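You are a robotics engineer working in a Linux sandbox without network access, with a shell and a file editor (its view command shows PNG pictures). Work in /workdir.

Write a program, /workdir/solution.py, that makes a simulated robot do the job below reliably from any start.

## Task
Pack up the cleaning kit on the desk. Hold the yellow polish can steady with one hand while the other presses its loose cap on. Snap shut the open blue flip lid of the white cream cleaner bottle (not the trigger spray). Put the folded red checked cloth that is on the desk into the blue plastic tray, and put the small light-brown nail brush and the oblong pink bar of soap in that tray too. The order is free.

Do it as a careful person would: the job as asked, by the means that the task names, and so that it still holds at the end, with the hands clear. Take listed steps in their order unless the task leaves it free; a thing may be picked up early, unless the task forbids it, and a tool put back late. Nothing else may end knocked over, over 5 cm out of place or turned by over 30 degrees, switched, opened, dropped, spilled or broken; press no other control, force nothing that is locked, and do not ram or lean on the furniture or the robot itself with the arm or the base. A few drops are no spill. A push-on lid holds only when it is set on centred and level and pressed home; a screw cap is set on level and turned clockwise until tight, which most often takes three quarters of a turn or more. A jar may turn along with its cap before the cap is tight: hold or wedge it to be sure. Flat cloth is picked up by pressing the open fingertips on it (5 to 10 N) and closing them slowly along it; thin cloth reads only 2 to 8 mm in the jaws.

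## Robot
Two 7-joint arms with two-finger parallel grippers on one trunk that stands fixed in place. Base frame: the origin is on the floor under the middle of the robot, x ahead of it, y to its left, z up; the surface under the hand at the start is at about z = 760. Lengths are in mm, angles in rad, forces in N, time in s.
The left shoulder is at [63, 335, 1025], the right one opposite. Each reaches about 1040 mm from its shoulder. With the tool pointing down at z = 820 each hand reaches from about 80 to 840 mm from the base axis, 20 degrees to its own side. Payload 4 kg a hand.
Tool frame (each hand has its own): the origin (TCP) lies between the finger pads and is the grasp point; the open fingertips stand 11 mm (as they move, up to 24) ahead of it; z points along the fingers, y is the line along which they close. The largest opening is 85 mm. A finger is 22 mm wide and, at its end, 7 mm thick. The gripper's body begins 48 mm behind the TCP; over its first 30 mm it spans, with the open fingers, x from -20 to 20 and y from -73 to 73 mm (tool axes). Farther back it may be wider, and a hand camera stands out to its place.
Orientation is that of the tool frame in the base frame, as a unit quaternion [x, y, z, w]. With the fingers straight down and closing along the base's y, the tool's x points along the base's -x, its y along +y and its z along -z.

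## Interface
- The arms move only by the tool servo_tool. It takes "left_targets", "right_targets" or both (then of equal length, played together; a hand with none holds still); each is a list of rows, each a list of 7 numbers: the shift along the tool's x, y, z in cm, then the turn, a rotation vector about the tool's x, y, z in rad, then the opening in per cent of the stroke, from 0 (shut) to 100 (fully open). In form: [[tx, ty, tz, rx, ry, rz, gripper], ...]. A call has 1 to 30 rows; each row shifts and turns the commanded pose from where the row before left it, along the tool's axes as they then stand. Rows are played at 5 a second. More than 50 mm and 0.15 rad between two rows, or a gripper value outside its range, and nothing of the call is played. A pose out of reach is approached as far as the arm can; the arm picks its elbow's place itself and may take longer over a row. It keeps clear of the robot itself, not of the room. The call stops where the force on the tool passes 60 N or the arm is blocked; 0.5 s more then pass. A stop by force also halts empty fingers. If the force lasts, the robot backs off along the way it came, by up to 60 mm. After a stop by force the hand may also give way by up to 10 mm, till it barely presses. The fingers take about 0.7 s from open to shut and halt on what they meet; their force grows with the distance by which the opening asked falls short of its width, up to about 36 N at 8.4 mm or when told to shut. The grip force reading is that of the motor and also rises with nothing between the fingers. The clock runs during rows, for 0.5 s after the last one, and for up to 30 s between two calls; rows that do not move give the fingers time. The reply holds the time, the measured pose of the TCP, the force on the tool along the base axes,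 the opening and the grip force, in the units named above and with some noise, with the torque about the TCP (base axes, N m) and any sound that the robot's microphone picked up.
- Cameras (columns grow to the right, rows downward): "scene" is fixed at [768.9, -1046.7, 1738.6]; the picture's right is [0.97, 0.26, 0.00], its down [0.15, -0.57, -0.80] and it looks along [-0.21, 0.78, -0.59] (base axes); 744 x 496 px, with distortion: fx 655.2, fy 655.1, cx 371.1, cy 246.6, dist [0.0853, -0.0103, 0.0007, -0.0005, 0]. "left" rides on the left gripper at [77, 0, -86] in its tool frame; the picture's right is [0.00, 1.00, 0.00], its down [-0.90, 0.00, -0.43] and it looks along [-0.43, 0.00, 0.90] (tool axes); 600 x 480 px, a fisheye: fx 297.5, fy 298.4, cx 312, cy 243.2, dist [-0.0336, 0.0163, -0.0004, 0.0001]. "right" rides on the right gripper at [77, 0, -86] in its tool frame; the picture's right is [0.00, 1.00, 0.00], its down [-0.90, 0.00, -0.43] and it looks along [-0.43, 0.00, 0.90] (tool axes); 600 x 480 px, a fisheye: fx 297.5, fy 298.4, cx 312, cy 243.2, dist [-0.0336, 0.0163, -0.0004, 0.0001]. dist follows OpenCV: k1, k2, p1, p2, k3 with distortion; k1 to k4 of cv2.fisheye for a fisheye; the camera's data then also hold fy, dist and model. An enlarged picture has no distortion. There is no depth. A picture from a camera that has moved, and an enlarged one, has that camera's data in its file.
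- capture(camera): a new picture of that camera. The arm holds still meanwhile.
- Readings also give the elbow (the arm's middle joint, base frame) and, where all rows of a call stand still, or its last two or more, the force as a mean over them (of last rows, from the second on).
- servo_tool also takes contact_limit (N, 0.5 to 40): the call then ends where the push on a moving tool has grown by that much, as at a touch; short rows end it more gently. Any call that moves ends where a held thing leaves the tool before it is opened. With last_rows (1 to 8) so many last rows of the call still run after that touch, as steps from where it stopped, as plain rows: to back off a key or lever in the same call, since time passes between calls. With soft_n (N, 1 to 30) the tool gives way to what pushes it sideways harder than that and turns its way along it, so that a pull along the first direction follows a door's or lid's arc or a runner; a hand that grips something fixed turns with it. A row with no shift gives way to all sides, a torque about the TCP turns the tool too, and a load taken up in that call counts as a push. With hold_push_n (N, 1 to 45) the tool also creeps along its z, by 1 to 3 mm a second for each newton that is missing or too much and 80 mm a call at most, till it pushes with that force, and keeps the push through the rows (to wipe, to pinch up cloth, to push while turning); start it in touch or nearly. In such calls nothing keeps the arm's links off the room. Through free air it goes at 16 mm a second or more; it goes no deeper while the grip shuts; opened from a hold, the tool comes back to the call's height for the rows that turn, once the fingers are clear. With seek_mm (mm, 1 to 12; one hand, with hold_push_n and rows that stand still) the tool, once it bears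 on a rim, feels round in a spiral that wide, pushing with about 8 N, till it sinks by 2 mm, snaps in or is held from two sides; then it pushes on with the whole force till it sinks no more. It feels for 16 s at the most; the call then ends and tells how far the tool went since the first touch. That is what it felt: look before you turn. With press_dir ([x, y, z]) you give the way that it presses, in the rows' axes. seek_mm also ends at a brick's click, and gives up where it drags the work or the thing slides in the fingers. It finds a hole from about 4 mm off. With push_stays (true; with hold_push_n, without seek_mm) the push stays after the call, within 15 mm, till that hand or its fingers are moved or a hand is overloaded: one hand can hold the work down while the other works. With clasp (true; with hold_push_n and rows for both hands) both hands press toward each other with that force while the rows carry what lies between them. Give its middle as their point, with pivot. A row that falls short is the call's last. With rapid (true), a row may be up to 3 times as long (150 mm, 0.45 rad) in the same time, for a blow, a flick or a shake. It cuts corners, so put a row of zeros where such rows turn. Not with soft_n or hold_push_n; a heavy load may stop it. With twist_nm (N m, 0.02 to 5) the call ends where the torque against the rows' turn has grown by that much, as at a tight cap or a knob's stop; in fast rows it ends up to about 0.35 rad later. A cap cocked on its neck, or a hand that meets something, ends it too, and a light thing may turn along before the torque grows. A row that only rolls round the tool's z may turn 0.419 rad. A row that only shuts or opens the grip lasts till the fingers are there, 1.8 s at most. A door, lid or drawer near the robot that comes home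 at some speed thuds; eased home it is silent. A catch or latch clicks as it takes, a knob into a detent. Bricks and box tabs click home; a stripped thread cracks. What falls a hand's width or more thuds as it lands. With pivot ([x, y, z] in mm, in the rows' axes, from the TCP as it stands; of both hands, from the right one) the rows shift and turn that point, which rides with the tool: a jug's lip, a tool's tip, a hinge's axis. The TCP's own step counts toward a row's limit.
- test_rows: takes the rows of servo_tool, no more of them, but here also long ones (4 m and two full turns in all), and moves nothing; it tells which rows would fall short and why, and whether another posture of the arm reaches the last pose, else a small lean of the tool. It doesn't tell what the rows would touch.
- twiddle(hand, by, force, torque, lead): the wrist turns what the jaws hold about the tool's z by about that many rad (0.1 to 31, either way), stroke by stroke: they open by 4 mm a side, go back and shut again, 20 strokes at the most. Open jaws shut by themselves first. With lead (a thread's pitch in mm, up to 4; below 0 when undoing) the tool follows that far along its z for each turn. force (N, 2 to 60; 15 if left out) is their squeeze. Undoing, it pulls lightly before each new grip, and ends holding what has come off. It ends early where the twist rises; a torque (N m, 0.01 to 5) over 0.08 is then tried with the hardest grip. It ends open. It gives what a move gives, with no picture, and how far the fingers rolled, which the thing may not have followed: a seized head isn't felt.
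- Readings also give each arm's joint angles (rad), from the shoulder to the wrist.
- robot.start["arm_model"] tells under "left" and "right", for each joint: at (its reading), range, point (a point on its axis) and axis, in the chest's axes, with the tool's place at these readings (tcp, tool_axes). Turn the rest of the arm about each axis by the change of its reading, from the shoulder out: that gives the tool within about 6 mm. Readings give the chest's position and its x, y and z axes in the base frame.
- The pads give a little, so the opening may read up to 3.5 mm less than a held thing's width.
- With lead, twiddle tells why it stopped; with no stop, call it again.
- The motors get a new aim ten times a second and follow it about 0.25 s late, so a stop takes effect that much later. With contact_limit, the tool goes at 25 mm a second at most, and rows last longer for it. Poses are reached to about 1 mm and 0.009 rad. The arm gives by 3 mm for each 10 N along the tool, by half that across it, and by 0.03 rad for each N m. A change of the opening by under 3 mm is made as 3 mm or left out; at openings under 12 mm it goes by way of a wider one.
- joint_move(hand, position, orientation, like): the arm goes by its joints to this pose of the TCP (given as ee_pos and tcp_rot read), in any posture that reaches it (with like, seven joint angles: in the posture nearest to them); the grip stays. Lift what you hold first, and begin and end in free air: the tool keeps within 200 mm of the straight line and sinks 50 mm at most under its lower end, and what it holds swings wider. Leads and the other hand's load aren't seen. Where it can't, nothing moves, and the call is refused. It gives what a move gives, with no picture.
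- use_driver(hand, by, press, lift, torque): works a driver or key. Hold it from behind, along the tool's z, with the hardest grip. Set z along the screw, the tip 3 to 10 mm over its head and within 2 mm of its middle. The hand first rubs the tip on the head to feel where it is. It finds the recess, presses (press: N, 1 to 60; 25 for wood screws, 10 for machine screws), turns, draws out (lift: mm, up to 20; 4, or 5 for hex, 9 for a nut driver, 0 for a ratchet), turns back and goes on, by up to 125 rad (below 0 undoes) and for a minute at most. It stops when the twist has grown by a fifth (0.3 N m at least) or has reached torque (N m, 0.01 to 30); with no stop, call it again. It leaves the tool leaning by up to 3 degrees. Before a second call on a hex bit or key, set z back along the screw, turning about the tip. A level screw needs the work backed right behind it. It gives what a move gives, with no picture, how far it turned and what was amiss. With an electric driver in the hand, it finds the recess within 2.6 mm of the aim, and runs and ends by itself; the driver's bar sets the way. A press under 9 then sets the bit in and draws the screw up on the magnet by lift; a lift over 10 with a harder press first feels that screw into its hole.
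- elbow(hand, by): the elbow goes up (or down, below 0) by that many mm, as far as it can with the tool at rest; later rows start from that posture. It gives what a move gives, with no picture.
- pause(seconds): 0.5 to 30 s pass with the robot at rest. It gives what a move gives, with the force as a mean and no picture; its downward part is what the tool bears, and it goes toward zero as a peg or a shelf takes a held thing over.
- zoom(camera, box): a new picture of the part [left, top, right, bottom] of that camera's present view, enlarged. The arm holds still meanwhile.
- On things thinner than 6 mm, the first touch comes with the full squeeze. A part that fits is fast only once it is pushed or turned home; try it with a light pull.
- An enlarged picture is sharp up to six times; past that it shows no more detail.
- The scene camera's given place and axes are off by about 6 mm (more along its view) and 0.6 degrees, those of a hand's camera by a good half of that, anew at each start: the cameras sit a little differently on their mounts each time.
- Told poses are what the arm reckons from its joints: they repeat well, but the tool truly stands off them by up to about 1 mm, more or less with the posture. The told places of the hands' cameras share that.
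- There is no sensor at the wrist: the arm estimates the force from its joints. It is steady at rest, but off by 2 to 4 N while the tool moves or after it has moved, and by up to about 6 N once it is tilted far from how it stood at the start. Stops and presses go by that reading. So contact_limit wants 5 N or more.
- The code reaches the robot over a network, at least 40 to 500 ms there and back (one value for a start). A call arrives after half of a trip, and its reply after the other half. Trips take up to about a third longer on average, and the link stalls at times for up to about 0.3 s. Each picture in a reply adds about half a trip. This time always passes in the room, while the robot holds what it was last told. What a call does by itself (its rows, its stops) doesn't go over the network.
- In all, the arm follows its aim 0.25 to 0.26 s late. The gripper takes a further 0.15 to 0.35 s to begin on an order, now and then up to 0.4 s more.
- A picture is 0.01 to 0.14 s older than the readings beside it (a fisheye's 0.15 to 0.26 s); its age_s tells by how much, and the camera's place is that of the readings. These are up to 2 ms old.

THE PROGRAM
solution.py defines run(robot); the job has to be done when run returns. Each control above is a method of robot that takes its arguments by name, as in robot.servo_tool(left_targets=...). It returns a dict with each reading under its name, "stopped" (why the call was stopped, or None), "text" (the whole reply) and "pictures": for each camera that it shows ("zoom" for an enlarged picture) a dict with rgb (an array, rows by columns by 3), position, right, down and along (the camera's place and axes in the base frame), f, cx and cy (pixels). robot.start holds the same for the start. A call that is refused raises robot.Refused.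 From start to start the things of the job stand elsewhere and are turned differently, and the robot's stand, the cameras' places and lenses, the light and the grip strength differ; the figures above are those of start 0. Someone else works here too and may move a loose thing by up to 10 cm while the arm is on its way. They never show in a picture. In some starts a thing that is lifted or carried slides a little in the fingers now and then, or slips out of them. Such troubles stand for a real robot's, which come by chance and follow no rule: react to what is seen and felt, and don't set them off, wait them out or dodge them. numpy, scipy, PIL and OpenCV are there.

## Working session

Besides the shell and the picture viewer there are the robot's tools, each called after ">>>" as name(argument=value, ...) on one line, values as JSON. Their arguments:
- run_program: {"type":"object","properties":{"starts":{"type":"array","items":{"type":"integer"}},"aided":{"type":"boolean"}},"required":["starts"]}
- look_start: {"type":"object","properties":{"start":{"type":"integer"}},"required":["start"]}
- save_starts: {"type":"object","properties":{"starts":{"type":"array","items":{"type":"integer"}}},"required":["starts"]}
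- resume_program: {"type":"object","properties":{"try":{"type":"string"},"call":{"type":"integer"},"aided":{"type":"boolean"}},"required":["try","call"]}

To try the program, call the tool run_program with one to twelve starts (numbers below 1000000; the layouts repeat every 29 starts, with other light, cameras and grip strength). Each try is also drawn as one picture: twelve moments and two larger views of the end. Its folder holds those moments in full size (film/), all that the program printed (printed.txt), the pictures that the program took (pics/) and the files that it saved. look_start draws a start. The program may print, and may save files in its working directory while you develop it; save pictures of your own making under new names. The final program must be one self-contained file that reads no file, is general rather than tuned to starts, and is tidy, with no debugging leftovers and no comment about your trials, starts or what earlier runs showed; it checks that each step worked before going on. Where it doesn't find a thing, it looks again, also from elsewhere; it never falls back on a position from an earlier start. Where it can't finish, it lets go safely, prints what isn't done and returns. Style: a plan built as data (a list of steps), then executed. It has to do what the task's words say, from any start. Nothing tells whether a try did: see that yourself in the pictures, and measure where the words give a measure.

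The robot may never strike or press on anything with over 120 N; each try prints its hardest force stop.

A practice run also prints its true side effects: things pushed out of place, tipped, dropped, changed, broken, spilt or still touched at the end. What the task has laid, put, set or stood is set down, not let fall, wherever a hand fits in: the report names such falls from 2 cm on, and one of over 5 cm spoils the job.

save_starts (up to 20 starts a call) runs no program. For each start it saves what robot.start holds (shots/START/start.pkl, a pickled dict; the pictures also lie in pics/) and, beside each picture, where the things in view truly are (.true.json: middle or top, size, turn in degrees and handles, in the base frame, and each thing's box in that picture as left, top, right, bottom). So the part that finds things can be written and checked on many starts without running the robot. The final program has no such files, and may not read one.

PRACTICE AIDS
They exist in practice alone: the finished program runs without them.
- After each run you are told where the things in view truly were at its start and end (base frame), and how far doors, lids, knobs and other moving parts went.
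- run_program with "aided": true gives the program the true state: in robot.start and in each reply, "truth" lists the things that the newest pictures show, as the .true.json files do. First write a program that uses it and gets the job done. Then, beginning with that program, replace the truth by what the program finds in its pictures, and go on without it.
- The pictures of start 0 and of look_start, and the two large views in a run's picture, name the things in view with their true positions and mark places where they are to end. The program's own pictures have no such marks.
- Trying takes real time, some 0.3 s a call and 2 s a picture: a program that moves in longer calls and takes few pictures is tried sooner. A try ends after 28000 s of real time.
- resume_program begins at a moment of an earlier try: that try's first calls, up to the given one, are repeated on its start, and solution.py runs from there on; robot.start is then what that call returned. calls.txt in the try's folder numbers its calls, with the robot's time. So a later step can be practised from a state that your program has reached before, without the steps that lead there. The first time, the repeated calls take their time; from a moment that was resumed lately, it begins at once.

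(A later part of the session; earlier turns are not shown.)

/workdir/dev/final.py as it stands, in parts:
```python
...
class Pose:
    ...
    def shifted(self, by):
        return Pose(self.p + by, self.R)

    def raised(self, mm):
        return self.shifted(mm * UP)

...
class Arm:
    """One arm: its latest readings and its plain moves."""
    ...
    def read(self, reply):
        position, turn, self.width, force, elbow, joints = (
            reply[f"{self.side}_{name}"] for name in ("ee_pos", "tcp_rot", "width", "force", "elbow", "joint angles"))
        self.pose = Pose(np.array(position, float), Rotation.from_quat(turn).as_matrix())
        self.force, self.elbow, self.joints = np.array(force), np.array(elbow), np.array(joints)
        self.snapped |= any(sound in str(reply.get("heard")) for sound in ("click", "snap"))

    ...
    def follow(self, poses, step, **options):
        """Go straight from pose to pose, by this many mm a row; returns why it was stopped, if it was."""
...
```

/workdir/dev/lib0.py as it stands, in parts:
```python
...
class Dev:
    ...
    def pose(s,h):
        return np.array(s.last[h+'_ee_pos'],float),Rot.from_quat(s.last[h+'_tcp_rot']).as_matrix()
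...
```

```bash
cd /workdir; cat dev/probe5.py; sed -n 686,1096p solution.py
```

```text
_present = present_can
def present_can(desk, holder, shift):
    print("planned", holder.side, shift, "-> forced to none")
    r = _present(desk, holder, shift * 0); print("can now", desk.things["can"].foot, "home", desk.can_home); return r
def run(robot):
    desk = Desk(robot); get_ready(desk); cap_can(desk); print(desk.fastened)
    print([t["centre"] for t in robot.capture(camera="left")["truth"] + robot.capture(camera="right")["truth"] if t["name"] == "lid"])
# --------------------------------------------------------------------------- the arms

SIDES = {"left": 1, "right": -1}
UPPER_ARM, FOREARM, HAND, STROKE = 420.8, 314.3, 309.5, 85.0
MOST_PUSH, GIVE = 45, 0.29              # the most that the arm holds by itself; the mm it gives for each N
DOWN, LEVEL = 1, -1                     # the ways the wrist bends: to work from above, or from the side


def shoulder(side):
    return np.array([61.0, SIDES[side] * 332.0, 1025.0])


def bearing(side, point):
    """The heading from the shoulder to a point."""
    way = point - shoulder(side)
    return np.arctan2(way[..., 1], way[..., 0])


def fingertip(opening):
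    """How far the fingertips stand ahead of the TCP."""
    return 24 - 13 * (opening / STROKE) ** 2.6


def hand_balls(opening):
    """Balls (x, y, z, radius) that fill the gripper, its camera and the wrist, in the tool's axes."""
    tip, half = fingertip(opening), opening / 2
    finger = [(x, half + 4, tip - z, 5) for x in (-6, 6) for z in (5, 17, 30)]
    finger += [(0, half + 10, tip - 41, 14), (0, 21 + 0.8 * half, tip - 60, 18), (0, 46 + 0.12 * opening, -80, 19),
               (0, 22, -69, 22), (0, 30, -98, 26)]
    paired = np.array(finger + [(57, 24, -154, 29)], float)
    single = [(82, 0, -98, 21), (52, 0, -104, 19), (-33, 0, -102, 27), (0, 0, -125, 42)]
    single += [(0, 0, -z, 50) for z in np.linspace(165, HAND, 5)]
    return np.vstack([paired, paired * [1, -1, 1, 1], single])


def posture(side, pose):
    """For tool poses: the elbow's place and the joint angles when the elbow stands up, and the wrist's
    distance from the shoulder."""
    way = pose.backed(HAND).p - shoulder(side)
    far = np.linalg.norm(way, axis=-1)
    span = np.clip(far, 200, UPPER_ARM + FOREARM - 0.01)
    heading = np.arctan2(way[..., 1], way[..., 0])
    rise = np.arccos((UPPER_ARM ** 2 + span ** 2 - FOREARM ** 2) / (2 * UPPER_ARM * span))
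    lean = np.arccos(way[..., 2] / far) - rise
    bend = np.arccos((span ** 2 - UPPER_ARM ** 2 - FOREARM ** 2) / (2 * UPPER_ARM * FOREARM))
    elbow = shoulder(side) + UPPER_ARM * (spin(2, heading) @ spin(1, lean))[..., 2]
    m = np.swapaxes(spin(2, heading) @ spin(1, lean + bend), -1, -2) @ pose.R @ spin(2, math.pi)
    way = np.where(m[..., 0, 2] < 0, -1, 1)
    twist, flex = np.arctan2(way * m[..., 1, 2], way * m[..., 0, 2]), way * np.arccos(np.clip(m[..., 2, 2], -1, 1))
    roll = np.arctan2(way * m[..., 2, 1], -way * m[..., 2, 0])
    sign = SIDES[side]
    return elbow, stacked(-sign * heading, lean, 0, bend, sign * twist, flex, sign * roll), far


def in_reach(joints, far, margin):
    return (far > 262 + 3 * margin) & (far < 731 - margin) & (np.abs(joints[..., 5:]) < [1.98, 2.85]).all(axis=-1)


def strain(side, pose, wrist):
    """How awkward poses are with the wrist bent this way; endless where they are out of reach."""
    _, joints, far = posture(side, pose)
    twist, flex, roll = np.moveaxis(joints[..., 4:], -1, 0)
    cost = (np.maximum(far - 690, 0) / 30 + (twist / 1.5) ** 2 + (roll / 2.2) ** 2
            + 5 * np.maximum(0.4 - wrist * flex, 0) + 4 * np.maximum(0.25 - joints[..., 1], 0))
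    return np.where(in_reach(joints, far, 7) & (wrist * flex > 0.18) & (np.abs(twist) < 1.4), cost, np.inf)


def balls_round(centres, radii):
    return stacked(*np.moveaxis(centres, -1, 0), radii)


def arm_balls(side, pose, opening, load=None, elbow=None):
    """Balls that fill the whole arm and its load at these poses, in the base frame."""
    balls = hand_balls(opening) if load is None else np.vstack([hand_balls(opening), load])
    elbow = (posture(side, pose)[0] if elbow is None else elbow)[..., None, :]
    wrist = pose.backed(HAND).p[..., None, :]
    shares = np.linspace(0, 0.84, 6)[:, None]
    links = [elbow + shares * (end - elbow) for end in (wrist, shoulder(side))]
    return balls_round(np.concatenate([pose.carry(balls[:, :3]), *links], axis=-2),
                       np.concatenate([balls[:, 3], np.full(2 * len(shares), 58.0)]))


class Arm:
    """One arm: its latest readings and its plain moves."""

    def __init__(self, robot, side):
        self.robot, self.side = robot, side
        self.asked = STROKE             # the opening it was last told
        self.held = None                # the kind of thing in its jaws
        self.load = None                # balls round that thing while it is carried, in the tool's axes
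        self.source = None              # the pose at which that thing was taken
        self.tint = None                # of the desk in its camera
        self.mount = None               # how far that camera sits off its told place
        self.snapped = False            # whether something was heard to snap home
        self.read(robot.start)

    def read(self, reply):
        position, turn, self.width, force, elbow, joints = (
            reply[f"{self.side}_{name}"] for name in ("ee_pos", "tcp_rot", "width", "force", "elbow", "joint angles"))
        self.pose = Pose(np.array(position, float), Rotation.from_quat(turn).as_matrix())
        self.force, self.elbow, self.joints = np.array(force), np.array(elbow), np.array(joints)
        self.snapped |= any(sound in str(reply.get("heard")) for sound in ("click", "snap"))

    def balls(self):
        return arm_balls(self.side, self.pose, min(self.width, STROKE), self.load, self.elbow)

    def play(self, rows, **options):
        """Play rows; returns why they were stopped, if they were."""
        for first in range(0, len(rows), 30):
            reply = self.robot.servo_tool(**{self.side + "_targets": rows[first:first + 30]}, **options)
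            self.read(reply)
            if reply["stopped"]:
                return reply["stopped"]
        return None

    def row(self, shift=(0, 0, 0), turn=(0, 0, 0)):
        return [*(float(mm) / 10 for mm in shift), *map(float, turn), float(np.clip(100 * self.asked / STROKE, 0, 100))]

    def follow(self, poses, step, **options):
        """Go straight from pose to pose, by this many mm a row; returns why it was stopped, if it was."""
        rows, last = [], self.pose
        for pose in poses:
            far, angle = last.gap(pose)
            if far < 0.1 and angle < 0.001:
                continue
            count = math.ceil(max(far / step, angle / min(0.12, step / 150)))
            way, turn = last.toward(pose, count + 1), last.turn_to(pose) / count
            rows += [self.row((way.p[i + 1] - way.p[i]) @ way.R[i], turn) for i in range(count)]
            last = pose
        return self.play(rows, **options)

    def move(self, *poses, step=35, **options):
        """Go through free air."""
        stopped = self.follow(poses, step, **options)
        if not stopped and self.pose.gap(poses[-1])[0] > 4:
            stopped = self.follow(poses[-1:], 10, **options)
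        if stopped:
            raise Trouble(f"the {self.side} hand was stopped: {stopped}")
        far, angle = self.pose.gap(poses[-1])
        if far > 8 or angle > 0.08:
            raise Trouble(f"the {self.side} hand fell short by {far:.0f} mm")

    def creep(self, pose):
        """Go slowly to a pose close to things, ready to stop at a touch."""
        self.move(pose, step=5, contact_limit=14)

    def sink(self, depth, force, step=2.0):
        """Go down until the push has grown by this force; tells whether it did."""
        return bool(self.follow([self.pose.raised(-depth)], step, contact_limit=force))

    def grip(self, opening):
        if self.asked != min(opening, STROKE):
            self.asked = min(opening, STROKE)
            self.play([self.row()] * 2)

    def swing(self, pose, tries=3):
        """Go by the joints into the elbow-up posture at a pose."""
        try:
            self.read(self.robot.joint_move(hand=self.side, position=pose.p.tolist(),
                                            orientation=Rotation.from_matrix(pose.R).as_quat().tolist(),
                                            like=posture(self.side, pose)[1].tolist()))
        except self.robot.Refused:
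            if tries == 1:
                raise
            self.swing(pose, tries - 1)


# --------------------------------------------------------------------------- what is known, and getting about

ALOFT = DESK + 370                      # high enough over everything for a hand to swing freely


def station(x, y, heading, pitch):
    return Pose(np.array([x, y, ALOFT]), facing(rad(heading), rad(pitch)))


RESTS = {DOWN: {"left": station(540, 480, -5, 14), "right": station(540, -480, 5, 14)},
         LEVEL: {"left": station(700, 380, 4, 88), "right": station(700, -380, -4, 88)}}
LOOKOUTS = [("right", station(440, -340, 5, 36)), ("left", station(440, 120, -5, 36)),
            ("left", station(640, 300, 0, 28)), ("right", station(640, -140, 5, 28))]
MORE_LOOKOUTS = [("right", station(400, -200, 20, 8)), ("left", station(400, 260, -20, 8)),
                 ("right", station(730, -300, 10, 32)), ("left", station(730, 90, -15, 36))]
KINDS = ("can", "cap", "bottle", "tray", "cloth", "soap", "brush")
# Balls (x, y, z, radius) round a thing that hangs in the fingers, in its own axes.
FILLINGS = {"soap": [(x, y, 15, 19) for x in (-26, 0, 26) for y in (-12, 12)],
            "brush": [(x, 0, 18, 23) for x in (-30, -10, 10, 30)],
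            "cap": [(0, 0, 26, 37)], "can": [(0, 0, z, 31) for z in (31, 65, 100, 135, 168)],
            "cloth": [(0, 0, -20, 55), (-50, 0, -55, 55), (50, 0, -55, 55)]}
SAGS = {"soap": 28, "brush": 72, "cap": 25, "cloth": 20}   # how much lower it may hang once it has slid or swung


def filling(thing, grasp):
    """The balls round a thing, in the axes of the tool that takes it."""
    balls = np.array(FILLINGS[thing.kind], float)
    return np.column_stack([(thing.shaped(balls[:, :3]) - grasp.p) @ grasp.R, balls[:, 3]])


def ways_out(side, pose):
    """Poses round and above one, turned as it is or squarely away from the shoulder."""
    ahead, across, rise, square = grid([60, 0, -80, -160], [-110, 0, 110], [0, 25, 65, 130, 200, 280], [False, True])
    points = pose.p + np.column_stack([ahead, across, rise]) @ spin(2, bearing(side, pose.p)).T
    squared = facing(bearing(side, points), max(pose.attitude()[1], rad(25)))
    return Pose(points, np.where(square[:, None, None], squared, pose.R))


class Desk:
    """The arms, the things as last seen, and the ways between them."""

    def __init__(self, robot):
        self.robot = robot
        self.arms = {side: Arm(robot, side) for side in SIDES}
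        self.things = {}
        self.unsure = set(KINDS)        # the things whose places call for a fresh look
        self.handled = set()            # the things that have been lifted, and so may have fallen over
        self.clutter = None
        self.fastened = set()           # the things whose lid or cap has snapped home
        self.can_home = None            # where the can stood before it was first shifted

    def other(self, arm):
        return next(each for each in self.arms.values() if each is not arm)

    # ---- seeing

    def look(self, arm):
        picture = self.robot.capture(camera=arm.side)["pictures"][arm.side]
        if arm.mount is None:
            view = View(picture)
            arm.tint, arm.mount = view.tint, mount_error(view, arm.pose)
        return View(picture, arm.tint, np.vstack([each.balls() for each in self.arms.values()]), arm.pose.R @ arm.mount)

    def note(self, kind, views, near=None):
        """Find a thing in the views and keep its place; returns it, or None.  It takes more than one
        view to tell which way up a thing has fallen."""
        others = [each for each in self.things.values() if each.kind != kind]
        thing = find(kind, views, others, near, fallen=kind in self.handled and len(views) > 1)
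        if thing:
            self.things[kind] = thing
            self.unsure.discard(kind)
        return thing

    def sight(self, kind, views):
        """The thing, found anew round where it was."""
        thing = self.note(kind, views, self.things[kind])
        if not thing:
            raise Trouble(f"the {kind} is not where it was")
        return thing

    def confirm(self, arm, kind, tolerance):
        """Make sure by one look that a thing is still where several views showed it."""
        before = self.things[kind]
        if np.linalg.norm(self.sight(kind, [self.look(arm)]).foot - before.foot) > tolerance:
            raise Moved(f"the {kind} is not quite where it was")
        self.things[kind] = before

    def tour(self, lookouts):
        views = []
        for side, pose in lookouts:
            self.travel(self.arms[side], pose)
            views.append(self.look(self.arms[side]))
        return views

    def inspect(self, arm, kind):
        """The thing, found anew from three sides and from as near as is safe."""
        thing = self.things[kind]
        top = thing.foot + thing.size[2] * UP
        pitch, turn, depth = grid(rad([12, 27, 42]), rad([0, -30, 30]), [100, 150, 200, 260, 330])
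        R = facing(bearing(arm.side, top) + turn, pitch)
        views = []
        for across in (115, 0, -115):
            poses = Pose(top + R @ [-55, across, 0], R).backed(depth[:, None])
            cost = self.rate(arm.side, [poses], STROKE, other=self.other(arm).balls(), least=25)
            cost += depth / 50 + pitch + np.abs(turn)
            pose, = cheapest(zip(cost, poses), f"the {kind} can't be seen from near")
            views += self.tour([(arm.side, pose)])
        return self.sight(kind, views)

    def survey(self, wanted):
        """Look over the whole desk and take stock, from further places where a wanted thing stays hidden."""
        views = self.tour(LOOKOUTS)
        for kind in KINDS[2:] if "can" in self.fastened else KINDS:
            self.note(kind, views, self.things.get(kind))
        missing = [kind for kind in wanted if kind in self.unsure]
        more = self.tour(MORE_LOOKOUTS) if missing else []
        for kind in missing:
            if not self.note(kind, views + more):
                self.note(kind, more)
        self.clutter = self.clutter or Clutter(views, self.things.values())

    def locate(self, kinds):
        if self.unsure.intersection(kinds):
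            for arm in self.arms.values():
                self.park(arm)
            self.survey(kinds)
        for kind in self.unsure.intersection(kinds):
            raise Trouble(f"the {kind} is nowhere to be seen")
        for kind in self.handled.intersection(kinds):
            arm = self.nearer_arm(kind)
            self.park(self.other(arm))
            self.inspect(arm, kind)

    # ---- judging poses

    def clearance(self, balls, skip=(), other=None):
        """For each set of balls, its least gap to the things, the clutter and the other arm's balls."""
        centres, radii = balls[..., :3], balls[..., 3]
        gaps = [distance(thing, centres) for kind, thing in self.things.items() if kind not in skip]
        gaps.append(radii + 20 + 10 * (centres[..., 2] - radii - DESK))   # fingertips may all but touch the desk
        if self.clutter:
            gaps.append(self.clutter.distance(centres))
        if other is not None:
            apart = cdist(centres.reshape(-1, 3), other[:, :3]) - other[:, 3]
            gaps.append(apart.min(axis=1).reshape(radii.shape) - 8)
        return (np.min(gaps, axis=0) - radii).min(axis=-1)

    def rate(self, side, stages, opening, skip=(), other=None, wrist=DOWN, least=6):
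        """A cost for each candidate, whose poses are given stage by stage; endless for those that won't do."""
        cost = np.max([strain(side, poses, wrist) for poses in stages], axis=0)
        fit = np.isfinite(cost)
        if fit.any():
            gap = np.min([self.clearance(arm_balls(side, each[fit], opening), skip, other) for each in stages], axis=0)
            cost[fit] += np.where(gap < least, np.inf, (np.maximum(28 - gap, 0) / 12) ** 2)
        return cost

    # ---- getting about

    def route(self, arm, goal):
        """A short clear way to a pose, as a list of corners: one near its start, one near its end, and the end."""
        other = self.other(arm).balls()

        def gaps_at(poses):
            """The gap of the arm with its load and, along a last axis, that of the load once it has sagged."""
            gaps = self.clearance(arm_balls(arm.side, poses, min(arm.width, STROKE), arm.load), other=other)
            if arm.load is None:
                return stacked(gaps)
            sagged, radii = poses.raised(-SAGS[arm.held]).carry(arm.load[:, :3]), arm.load[:, 3]
            sagged[..., 2] = np.maximum(sagged[..., 2], DESK + radii)
            return stacked(gaps, self.clearance(balls_round(sagged, radii)))

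        def length(start, end):
            far, angle = start.gap(end)
            return np.maximum(far, 250 * angle)

        def fall_risk(points):
            return (arm.load is not None) * ((points[..., 2] - DESK) / 120) ** 2

        def toll(start, end, count):
            poses = start.toward(end, count)
            _, joints, far = posture(arm.side, poses)
            gaps = gaps_at(poses)
            smooth = np.abs(np.diff(joints, axis=0)).max(axis=-1) < 0.6
            sound = smooth & (in_reach(joints, far, 0) & (gaps > least).all(axis=-1))[1:]
            risk = np.maximum(3.5 - gaps.min(axis=-1) / 10, 0) ** 2 + fall_risk(poses.p)
            return np.where(sound.all(axis=0), length(start, end) * (1 + risk.mean(axis=0)), np.inf)

        least = np.minimum(gaps_at(arm.pose[None]), gaps_at(goal[None])).clip(max=10) - 2
        outs, ins = ways_out(arm.side, arm.pose), ways_out(arm.side, goal)
        i, j = grid(np.arange(len(outs.p)), np.arange(len(ins.p)))
        ends = toll(arm.pose[None], outs, 14)[i] + toll(goal[None], ins, 14)[j]
        bound = ends + length(outs[i], ins[j]) * (1 + fall_risk((outs.p[i] + ins.p[j]) / 2))
        order = np.argsort(bound)[:np.isfinite(bound).sum()]
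        best, lowest = None, np.inf
        for batch in np.array_split(order, len(order) // 30 + 1):
            if not len(batch) or bound[batch[0]] > 0.85 * lowest:
                break
            cost = ends[batch] + toll(outs[i[batch]], ins[j[batch]], 32)
            if cost.min() < lowest:
                best, lowest = batch[np.argmin(cost)], cost.min()
        if best is None:
            raise Trouble(f"there is no clear way for the {arm.side} hand")
        return outs[i[best]], ins[j[best]], goal

    def travel(self, arm, goal):
        """Take a hand to a pose; the wrist changes its bend high up at the hand's resting place."""
        now, then = (DOWN if posture(arm.side, pose)[1][5] > 0 else LEVEL for pose in (arm.pose, goal))
        if now != then:
            self.travel(arm, RESTS[now][arm.side])
            arm.swing(RESTS[then][arm.side])
        if max(arm.pose.gap(goal)[0], 100 * arm.pose.gap(goal)[1]) > 2:
            arm.move(*self.route(arm, goal), step=35 if arm.load is None else 25)
        if goal.p[2] >= ALOFT and np.abs(arm.joints - posture(arm.side, goal)[1]).max() > 0.4:
            arm.swing(goal)

    def park(self, arm):
        self.travel(arm, RESTS[DOWN][arm.side])

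    def nearer_arm(self, kind):
        return min(self.arms.values(), key=lambda arm: np.linalg.norm(self.things[kind].foot - shoulder(arm.side)))

    def close_in(self, arm, kind, grasp, distances):
        """Go up to a grasp along the fingers, looking from each distance; returns the grasp as it came to be."""
        self.travel(arm, grasp.backed(distances[0]))
        for back in (*distances[1:], 0):
            before, view = self.things[kind], self.look(arm)
            after = self.sight(kind, [view])
            if kind == "can":
                after.foot[:2] = yellow_edge(view, (before.foot + after.foot) / 2 + BAND[1] * UP, begins=False)[:2]
            turn = wrapped(after.yaw - before.yaw, math.pi) if kind in ("soap", "brush") or after.tipped else 0.0
            grasp = Pose(after.foot + spin(2, turn) @ (grasp.p - before.foot), spin(2, turn) @ grasp.R)
            gap = self.clearance(arm_balls(arm.side, grasp[None], arm.asked), (kind,), self.other(arm).balls())[0]
            if np.linalg.norm(after.foot - before.foot) > 20 or abs(turn) > 0.3 or gap < 1:
                raise Moved(f"the {kind} is not quite where it was")
            arm.creep(grasp.backed(back))
        return grasp


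# --------------------------------------------------------------------------- taking and setting down

HELD_WIDTHS = {"soap": (25, 63), "brush": (29, 41), "cap": (49, 60), "can": (52, 61), "cloth": (1.5, 40)}
PRESSES = (12, 20, 28, 36, 45, 54)
OPENINGS = {"soap": STROKE, "brush": 72}
EASY_PITCH = {"soap": 55, "brush": 28}  # in degrees; held more aslant, it tends to swing in the fingers
```

```bash
cd /workdir && cat > solution.py <<'E'
import numpy as np, cv2
def run(robot):
    s = robot.start
    print({k: v for k, v in s.items() if k not in ("pictures", "arm_model", "truth")})
    for cam in ("scene", "left"):
        r = robot.capture(camera=cam)
        cv2.imwrite(f"p_{cam}.png", r["pictures"][cam]["rgb"][..., ::-1])
        print([ (t.get("name"), t.get("middle")) for t in r.get("truth", [])] if isinstance(r.get("truth"), list) else r.get("truth"))
E
```

```text
(no output)
```

>>> resume_program(try="048_start809", call=156, aided=true)

```text
start 809: the program ran to its end; ended at 364 s after 2 calls; force stops 0; side effects: polish tipped; polish was pushed out of place; picture: runs/049_start809/film.png
truly, at the start (base frame, mm): furniture polish can middle [929.0, -95.0, 857.0], turned 93.0 degrees; cream cleaner flip lid middle [670.0, -230.0, 987.0], turned to 80.0 degrees (shut 0.0, open 150.0); checked cloth middle [568.0, 277.0, 765.0], its own corners [[665.0, 181.0, 761.0], [653.0, 181.0, 768.0], [668.0, 223.0, 766.0], [664.0, 198.0, 764.0]], 25% lying open; blue plastic tray middle [600.0, -55.0, 790.0], turned 89.0 degrees; nail brush middle [781.0, 121.0, 777.0], turned -179.0 degrees; bar of soap middle [797.0, 281.0, 775.0], turned -25.0 degrees
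truly, at the end (base frame, mm): furniture polish can middle [1033.0, -133.0, 789.0], turned 75.0 degrees; cream cleaner flip lid middle [670.0, -250.0, 970.0], turned to -0.0 degrees (shut 0.0, open 150.0); checked cloth middle [541.0, -50.0, 780.0], its own corners [[532.0, -108.0, 765.0], [524.0, -104.0, 767.0], [492.0, -134.0, 765.0], [481.0, -86.0, 765.0]], 17% lying open; blue plastic tray middle [600.0, -55.0, 790.0], turned 89.0 degrees; nail brush middle [666.0, -115.0, 781.0], turned 134.0 degrees; bar of soap middle [678.0, -31.0, 779.0], turned -15.0 degrees; sponge middle [1050.0, -50.0, 776.0]; wax tin's lid middle [1040.0, -210.0, 782.0], turned -90.0 degrees; leather wax tin middle [1040.0, -210.0, 772.0], turned -90.0 degrees; cream cleaner middle [670.0, -250.0, 863.0], turned 0.0 degrees; lid middle [819.0, -360.0, 786.0], turned -27.0 degrees; foam wax applicator middle [980.0, -340.0, 773.0]; scrubbing brush middle [1040.0, 147.0, 802.0], turned 88.0 degrees; dish sponge middle [920.0, -475.0, 776.0]; empty drink can middle [1030.0, -500.0, 817.0], turned -80.0 degrees
truly, parts that move: cream cleaner flip lid turns from 0 (shut) to 150 (open) degrees: 80 at the start, -0 to 80 on the way, -0 at the end; spray bottle trigger turns from 0 (shut) to 20 (open) degrees: -0 at the start, -0 to -0 on the way, -0 at the end; middle desk drawer slides from 0 (shut) to 380 (open) mm: 0 at the start, 0 to 0 on the way, 0 at the end; left desk drawer slides from 0 (shut) to 380 (open) mm: 0 at the start, 0 to 0 on the way, 0 at the end
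85]\nleft_force: [-0.6, 3.9, -0.6]\nleft_moment: [-0.3, -0.07, -0.73]\nleft_width: 2.4\nleft_finger_force: 0.1\nleft_joint angles: [0.548, 1.292, -0.113, 1.107, -0.461, -0.829, 0.408]\nleft_elbow: [408.1, 124.0, 1142.0]\nright_ee_pos: [540.1, -481.1, 1128.9]\nright_tcp_rot: [0.991, 0.043, 0.124, -0.006]\nright_force: [0.3, 1.2, -0.2]\nright_moment: [-0.22, -0.17, 0.09]\nright_width: 85.2\nright_finger_force: 0.0\nright_joint angles: [-0.424, 0.291, -0.07, 1.278, -0.091, 1.351, 0.457]\nright_elbow: [167.9, -384.9, 1428.1]\nleft joints allow a turn about the tool's z of: [6.283, -5.411]\nchest position: [-0.0, 0.1, 1024.7]\nchest axes: [[1.0, 0.0, 0.0], [0.0, 1.0, 0.0], [0.0, 0.0, 1.0]]\nstopped in row 8 (left hand): the held thing left the tool; the commanded pose is now the measured one", 'clock': 363.7, 'left_ee_pos': [867.7, -96.0, 887.0], 'left_tcp_rot': [0.73, -0.092, 0.671, 0.085], 'left_force': [-0.6, 3.9, -0.6], 'left_moment': [-0.3, -0.07, -0.73], 'left_width': 2.4, 'left_finger_force': 0.1, 'left_joint angles': [0.548, 1.292, -0.113, 1.107, -0.461, -0.829, 0.408], 'left_elbow': [408.1, 124.0, 1142.0], 'right_ee_pos': [540.1, -481.1, 1128.9], 'right_tcp_rot': [0.991, 0.043, 0.124, -0.006], 'right_force': [0.3, 1.2, -0.2], 'right_moment': [-0.22, -0.17, 0.09], 'right_width': 85.2, 'right_finger_force': 0.0, 'right_joint angles': [-0.424, 0.291, -0.07, 1.278, -0.091, 1.351, 0.457], 'right_elbow': [167.9, -384.9, 1428.1], "left joints allow a turn about the tool's z of": [6.283, -5.411], 'chest position': [-0.0, 0.1, 1024.7], 'chest axes': [[1.0, 0.0, 0.0], [0.0, 1.0, 0.0], [0.0, 0.0, 1.0]], 'stopped in row 8 (left hand)': 'the held thing left the tool; the commanded pose is now the measured one'}
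[('furniture polish can', None), ('cream cleaner flip lid', None), ('checked cloth', None), ('blue plastic tray', None), ('nail brush', None), ('bar of soap', None), ('sponge', None), ("wax tin's lid", None), ('leather wax tin', None), ('cream cleaner', None), ('lid', None), ('foam wax applicator', None), ('scrubbing brush', None), ('dish sponge', None), ('empty drink can', None)]
[('furniture polish can', None), ('cream cleaner flip lid', None), ('checked cloth', None), ('blue plastic tray', None), ('nail brush', None), ('bar of soap', None), ('sponge', None), ("wax tin's lid", None), ('leather wax tin', None), ('cream cleaner', None), ('lid', None), ('foam wax applicator', None), ('scrubbing brush', None), ('dish sponge', None), ('empty drink can', None)]
```

```bash
cd /workdir && cat > dev/probe6.py <<'E'

def show(robot, arm, tag):
    r = robot.capture(camera="scene"); arm.read(r)
    t = [t for t in r["truth"] if "polish" in t["name"]]
    print(tag, r["clock"], arm.pose.p.round(1), arm.width, r["left_finger_force"], arm.force, [{k: v for k, v in x.items() if k not in ("name", "box", "says")} for x in t][:1])
def run(robot):
    arm = Arm(robot, "left"); arm.asked = 0
    show(robot, arm, "start")
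    start = arm.pose
    arm.follow([start.raised(7)], 10); show(robot, arm, "up")
    for i in range(1, 10):
        s = arm.follow([start.raised(7).shifted(np.array([-10. * i, 0, 0]))], 10); show(robot, arm, str(s)[:60])
        if s: break
E
cat dev/final.py dev/probe6.py > solution.py
```

```text
(no output)
```

>>> resume_program(try="048_start809", call=155, aided=true)

```text
start 809: the program crashed; ended at 362 s after 1 calls; force stops 0; side effects: polish is still touched; picture: runs/050_start809/film.png
truly, at the start (base frame, mm): furniture polish can middle [929.0, -95.0, 857.0], turned 93.0 degrees; cream cleaner flip lid middle [670.0, -230.0, 987.0], turned to 80.0 degrees (shut 0.0, open 150.0); checked cloth middle [568.0, 277.0, 765.0], its own corners [[665.0, 181.0, 761.0], [653.0, 181.0, 768.0], [668.0, 223.0, 766.0], [664.0, 198.0, 764.0]], 25% lying open; blue plastic tray middle [600.0, -55.0, 790.0], turned 89.0 degrees; nail brush middle [781.0, 121.0, 777.0], turned -179.0 degrees; bar of soap middle [797.0, 281.0, 775.0], turned -25.0 degrees
truly, at the end (base frame, mm): furniture polish can middle [929.0, -96.0, 858.0], turned 92.0 degrees; cream cleaner flip lid middle [670.0, -250.0, 970.0], turned to -0.0 degrees (shut 0.0, open 150.0); checked cloth middle [541.0, -50.0, 780.0], its own corners [[532.0, -108.0, 765.0], [524.0, -104.0, 767.0], [492.0, -134.0, 765.0], [481.0, -86.0, 765.0]], 17% lying open; blue plastic tray middle [600.0, -55.0, 790.0], turned 89.0 degrees; nail brush middle [666.0, -115.0, 781.0], turned 134.0 degrees; bar of soap middle [678.0, -31.0, 779.0], turned -15.0 degrees; sponge middle [1050.0, -50.0, 776.0]; wax tin's lid middle [1040.0, -210.0, 782.0], turned -90.0 degrees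; leather wax tin middle [1040.0, -210.0, 772.0], turned -90.0 degrees; foam wax applicator middle [980.0, -340.0, 773.0]; scrubbing brush middle [1040.0, 147.0, 802.0], turned 88.0 degrees; lid middle [819.0, -360.0, 786.0], turned -27.0 degrees; cream cleaner middle [670.0, -250.0, 863.0], turned 0.0 degrees; dish sponge middle [920.0, -475.0, 776.0]; empty drink can middle [1030.0, -500.0, 817.0], turned -80.0 degrees
truly, parts that move: cream cleaner flip lid turns from 0 (shut) to 150 (open) degrees: 80 at the start, -0 to 80 on the way, -0 at the end; spray bottle trigger turns from 0 (shut) to 20 (open) degrees: -0 at the start, -0 to -0 on the way, -0 at the end; middle desk drawer slides from 0 (shut) to 380 (open) mm: 0 at the start, 0 to 0 on the way, 0 at the end; left desk drawer slides from 0 (shut) to 380 (open) mm: 0 at the start, 0 to 0 on the way, 0 at the end
Traceback (most recent call last):
  File "solution.py", line 1810, in run
    show(robot, arm, "start")
    ~~~~^^^^^^^^^^^^^^^^^^^^^
  File "solution.py", line 1805, in show
    r = robot.capture(camera="scene"); arm.read(r)
                                       ~~~~~~~~^^^
  File "solution.py", line 783, in read
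    position, turn, self.width, force, elbow, joints = (
    ^^^^^^^^^^^^^^^^^^^^^^^^^^^^^^^^^^^^^^^^^^^^^^^^
  File "solution.py", line 784, in <genexpr>
    reply[f"{self.side}_{name}"] for name in ("ee_pos", "tcp_rot", "width", "force", "elbow", "joint angles"))
    ~~~~~^^^^^^^^^^^^^^^^^^^^^^^
KeyError: 'left_ee_pos'
```

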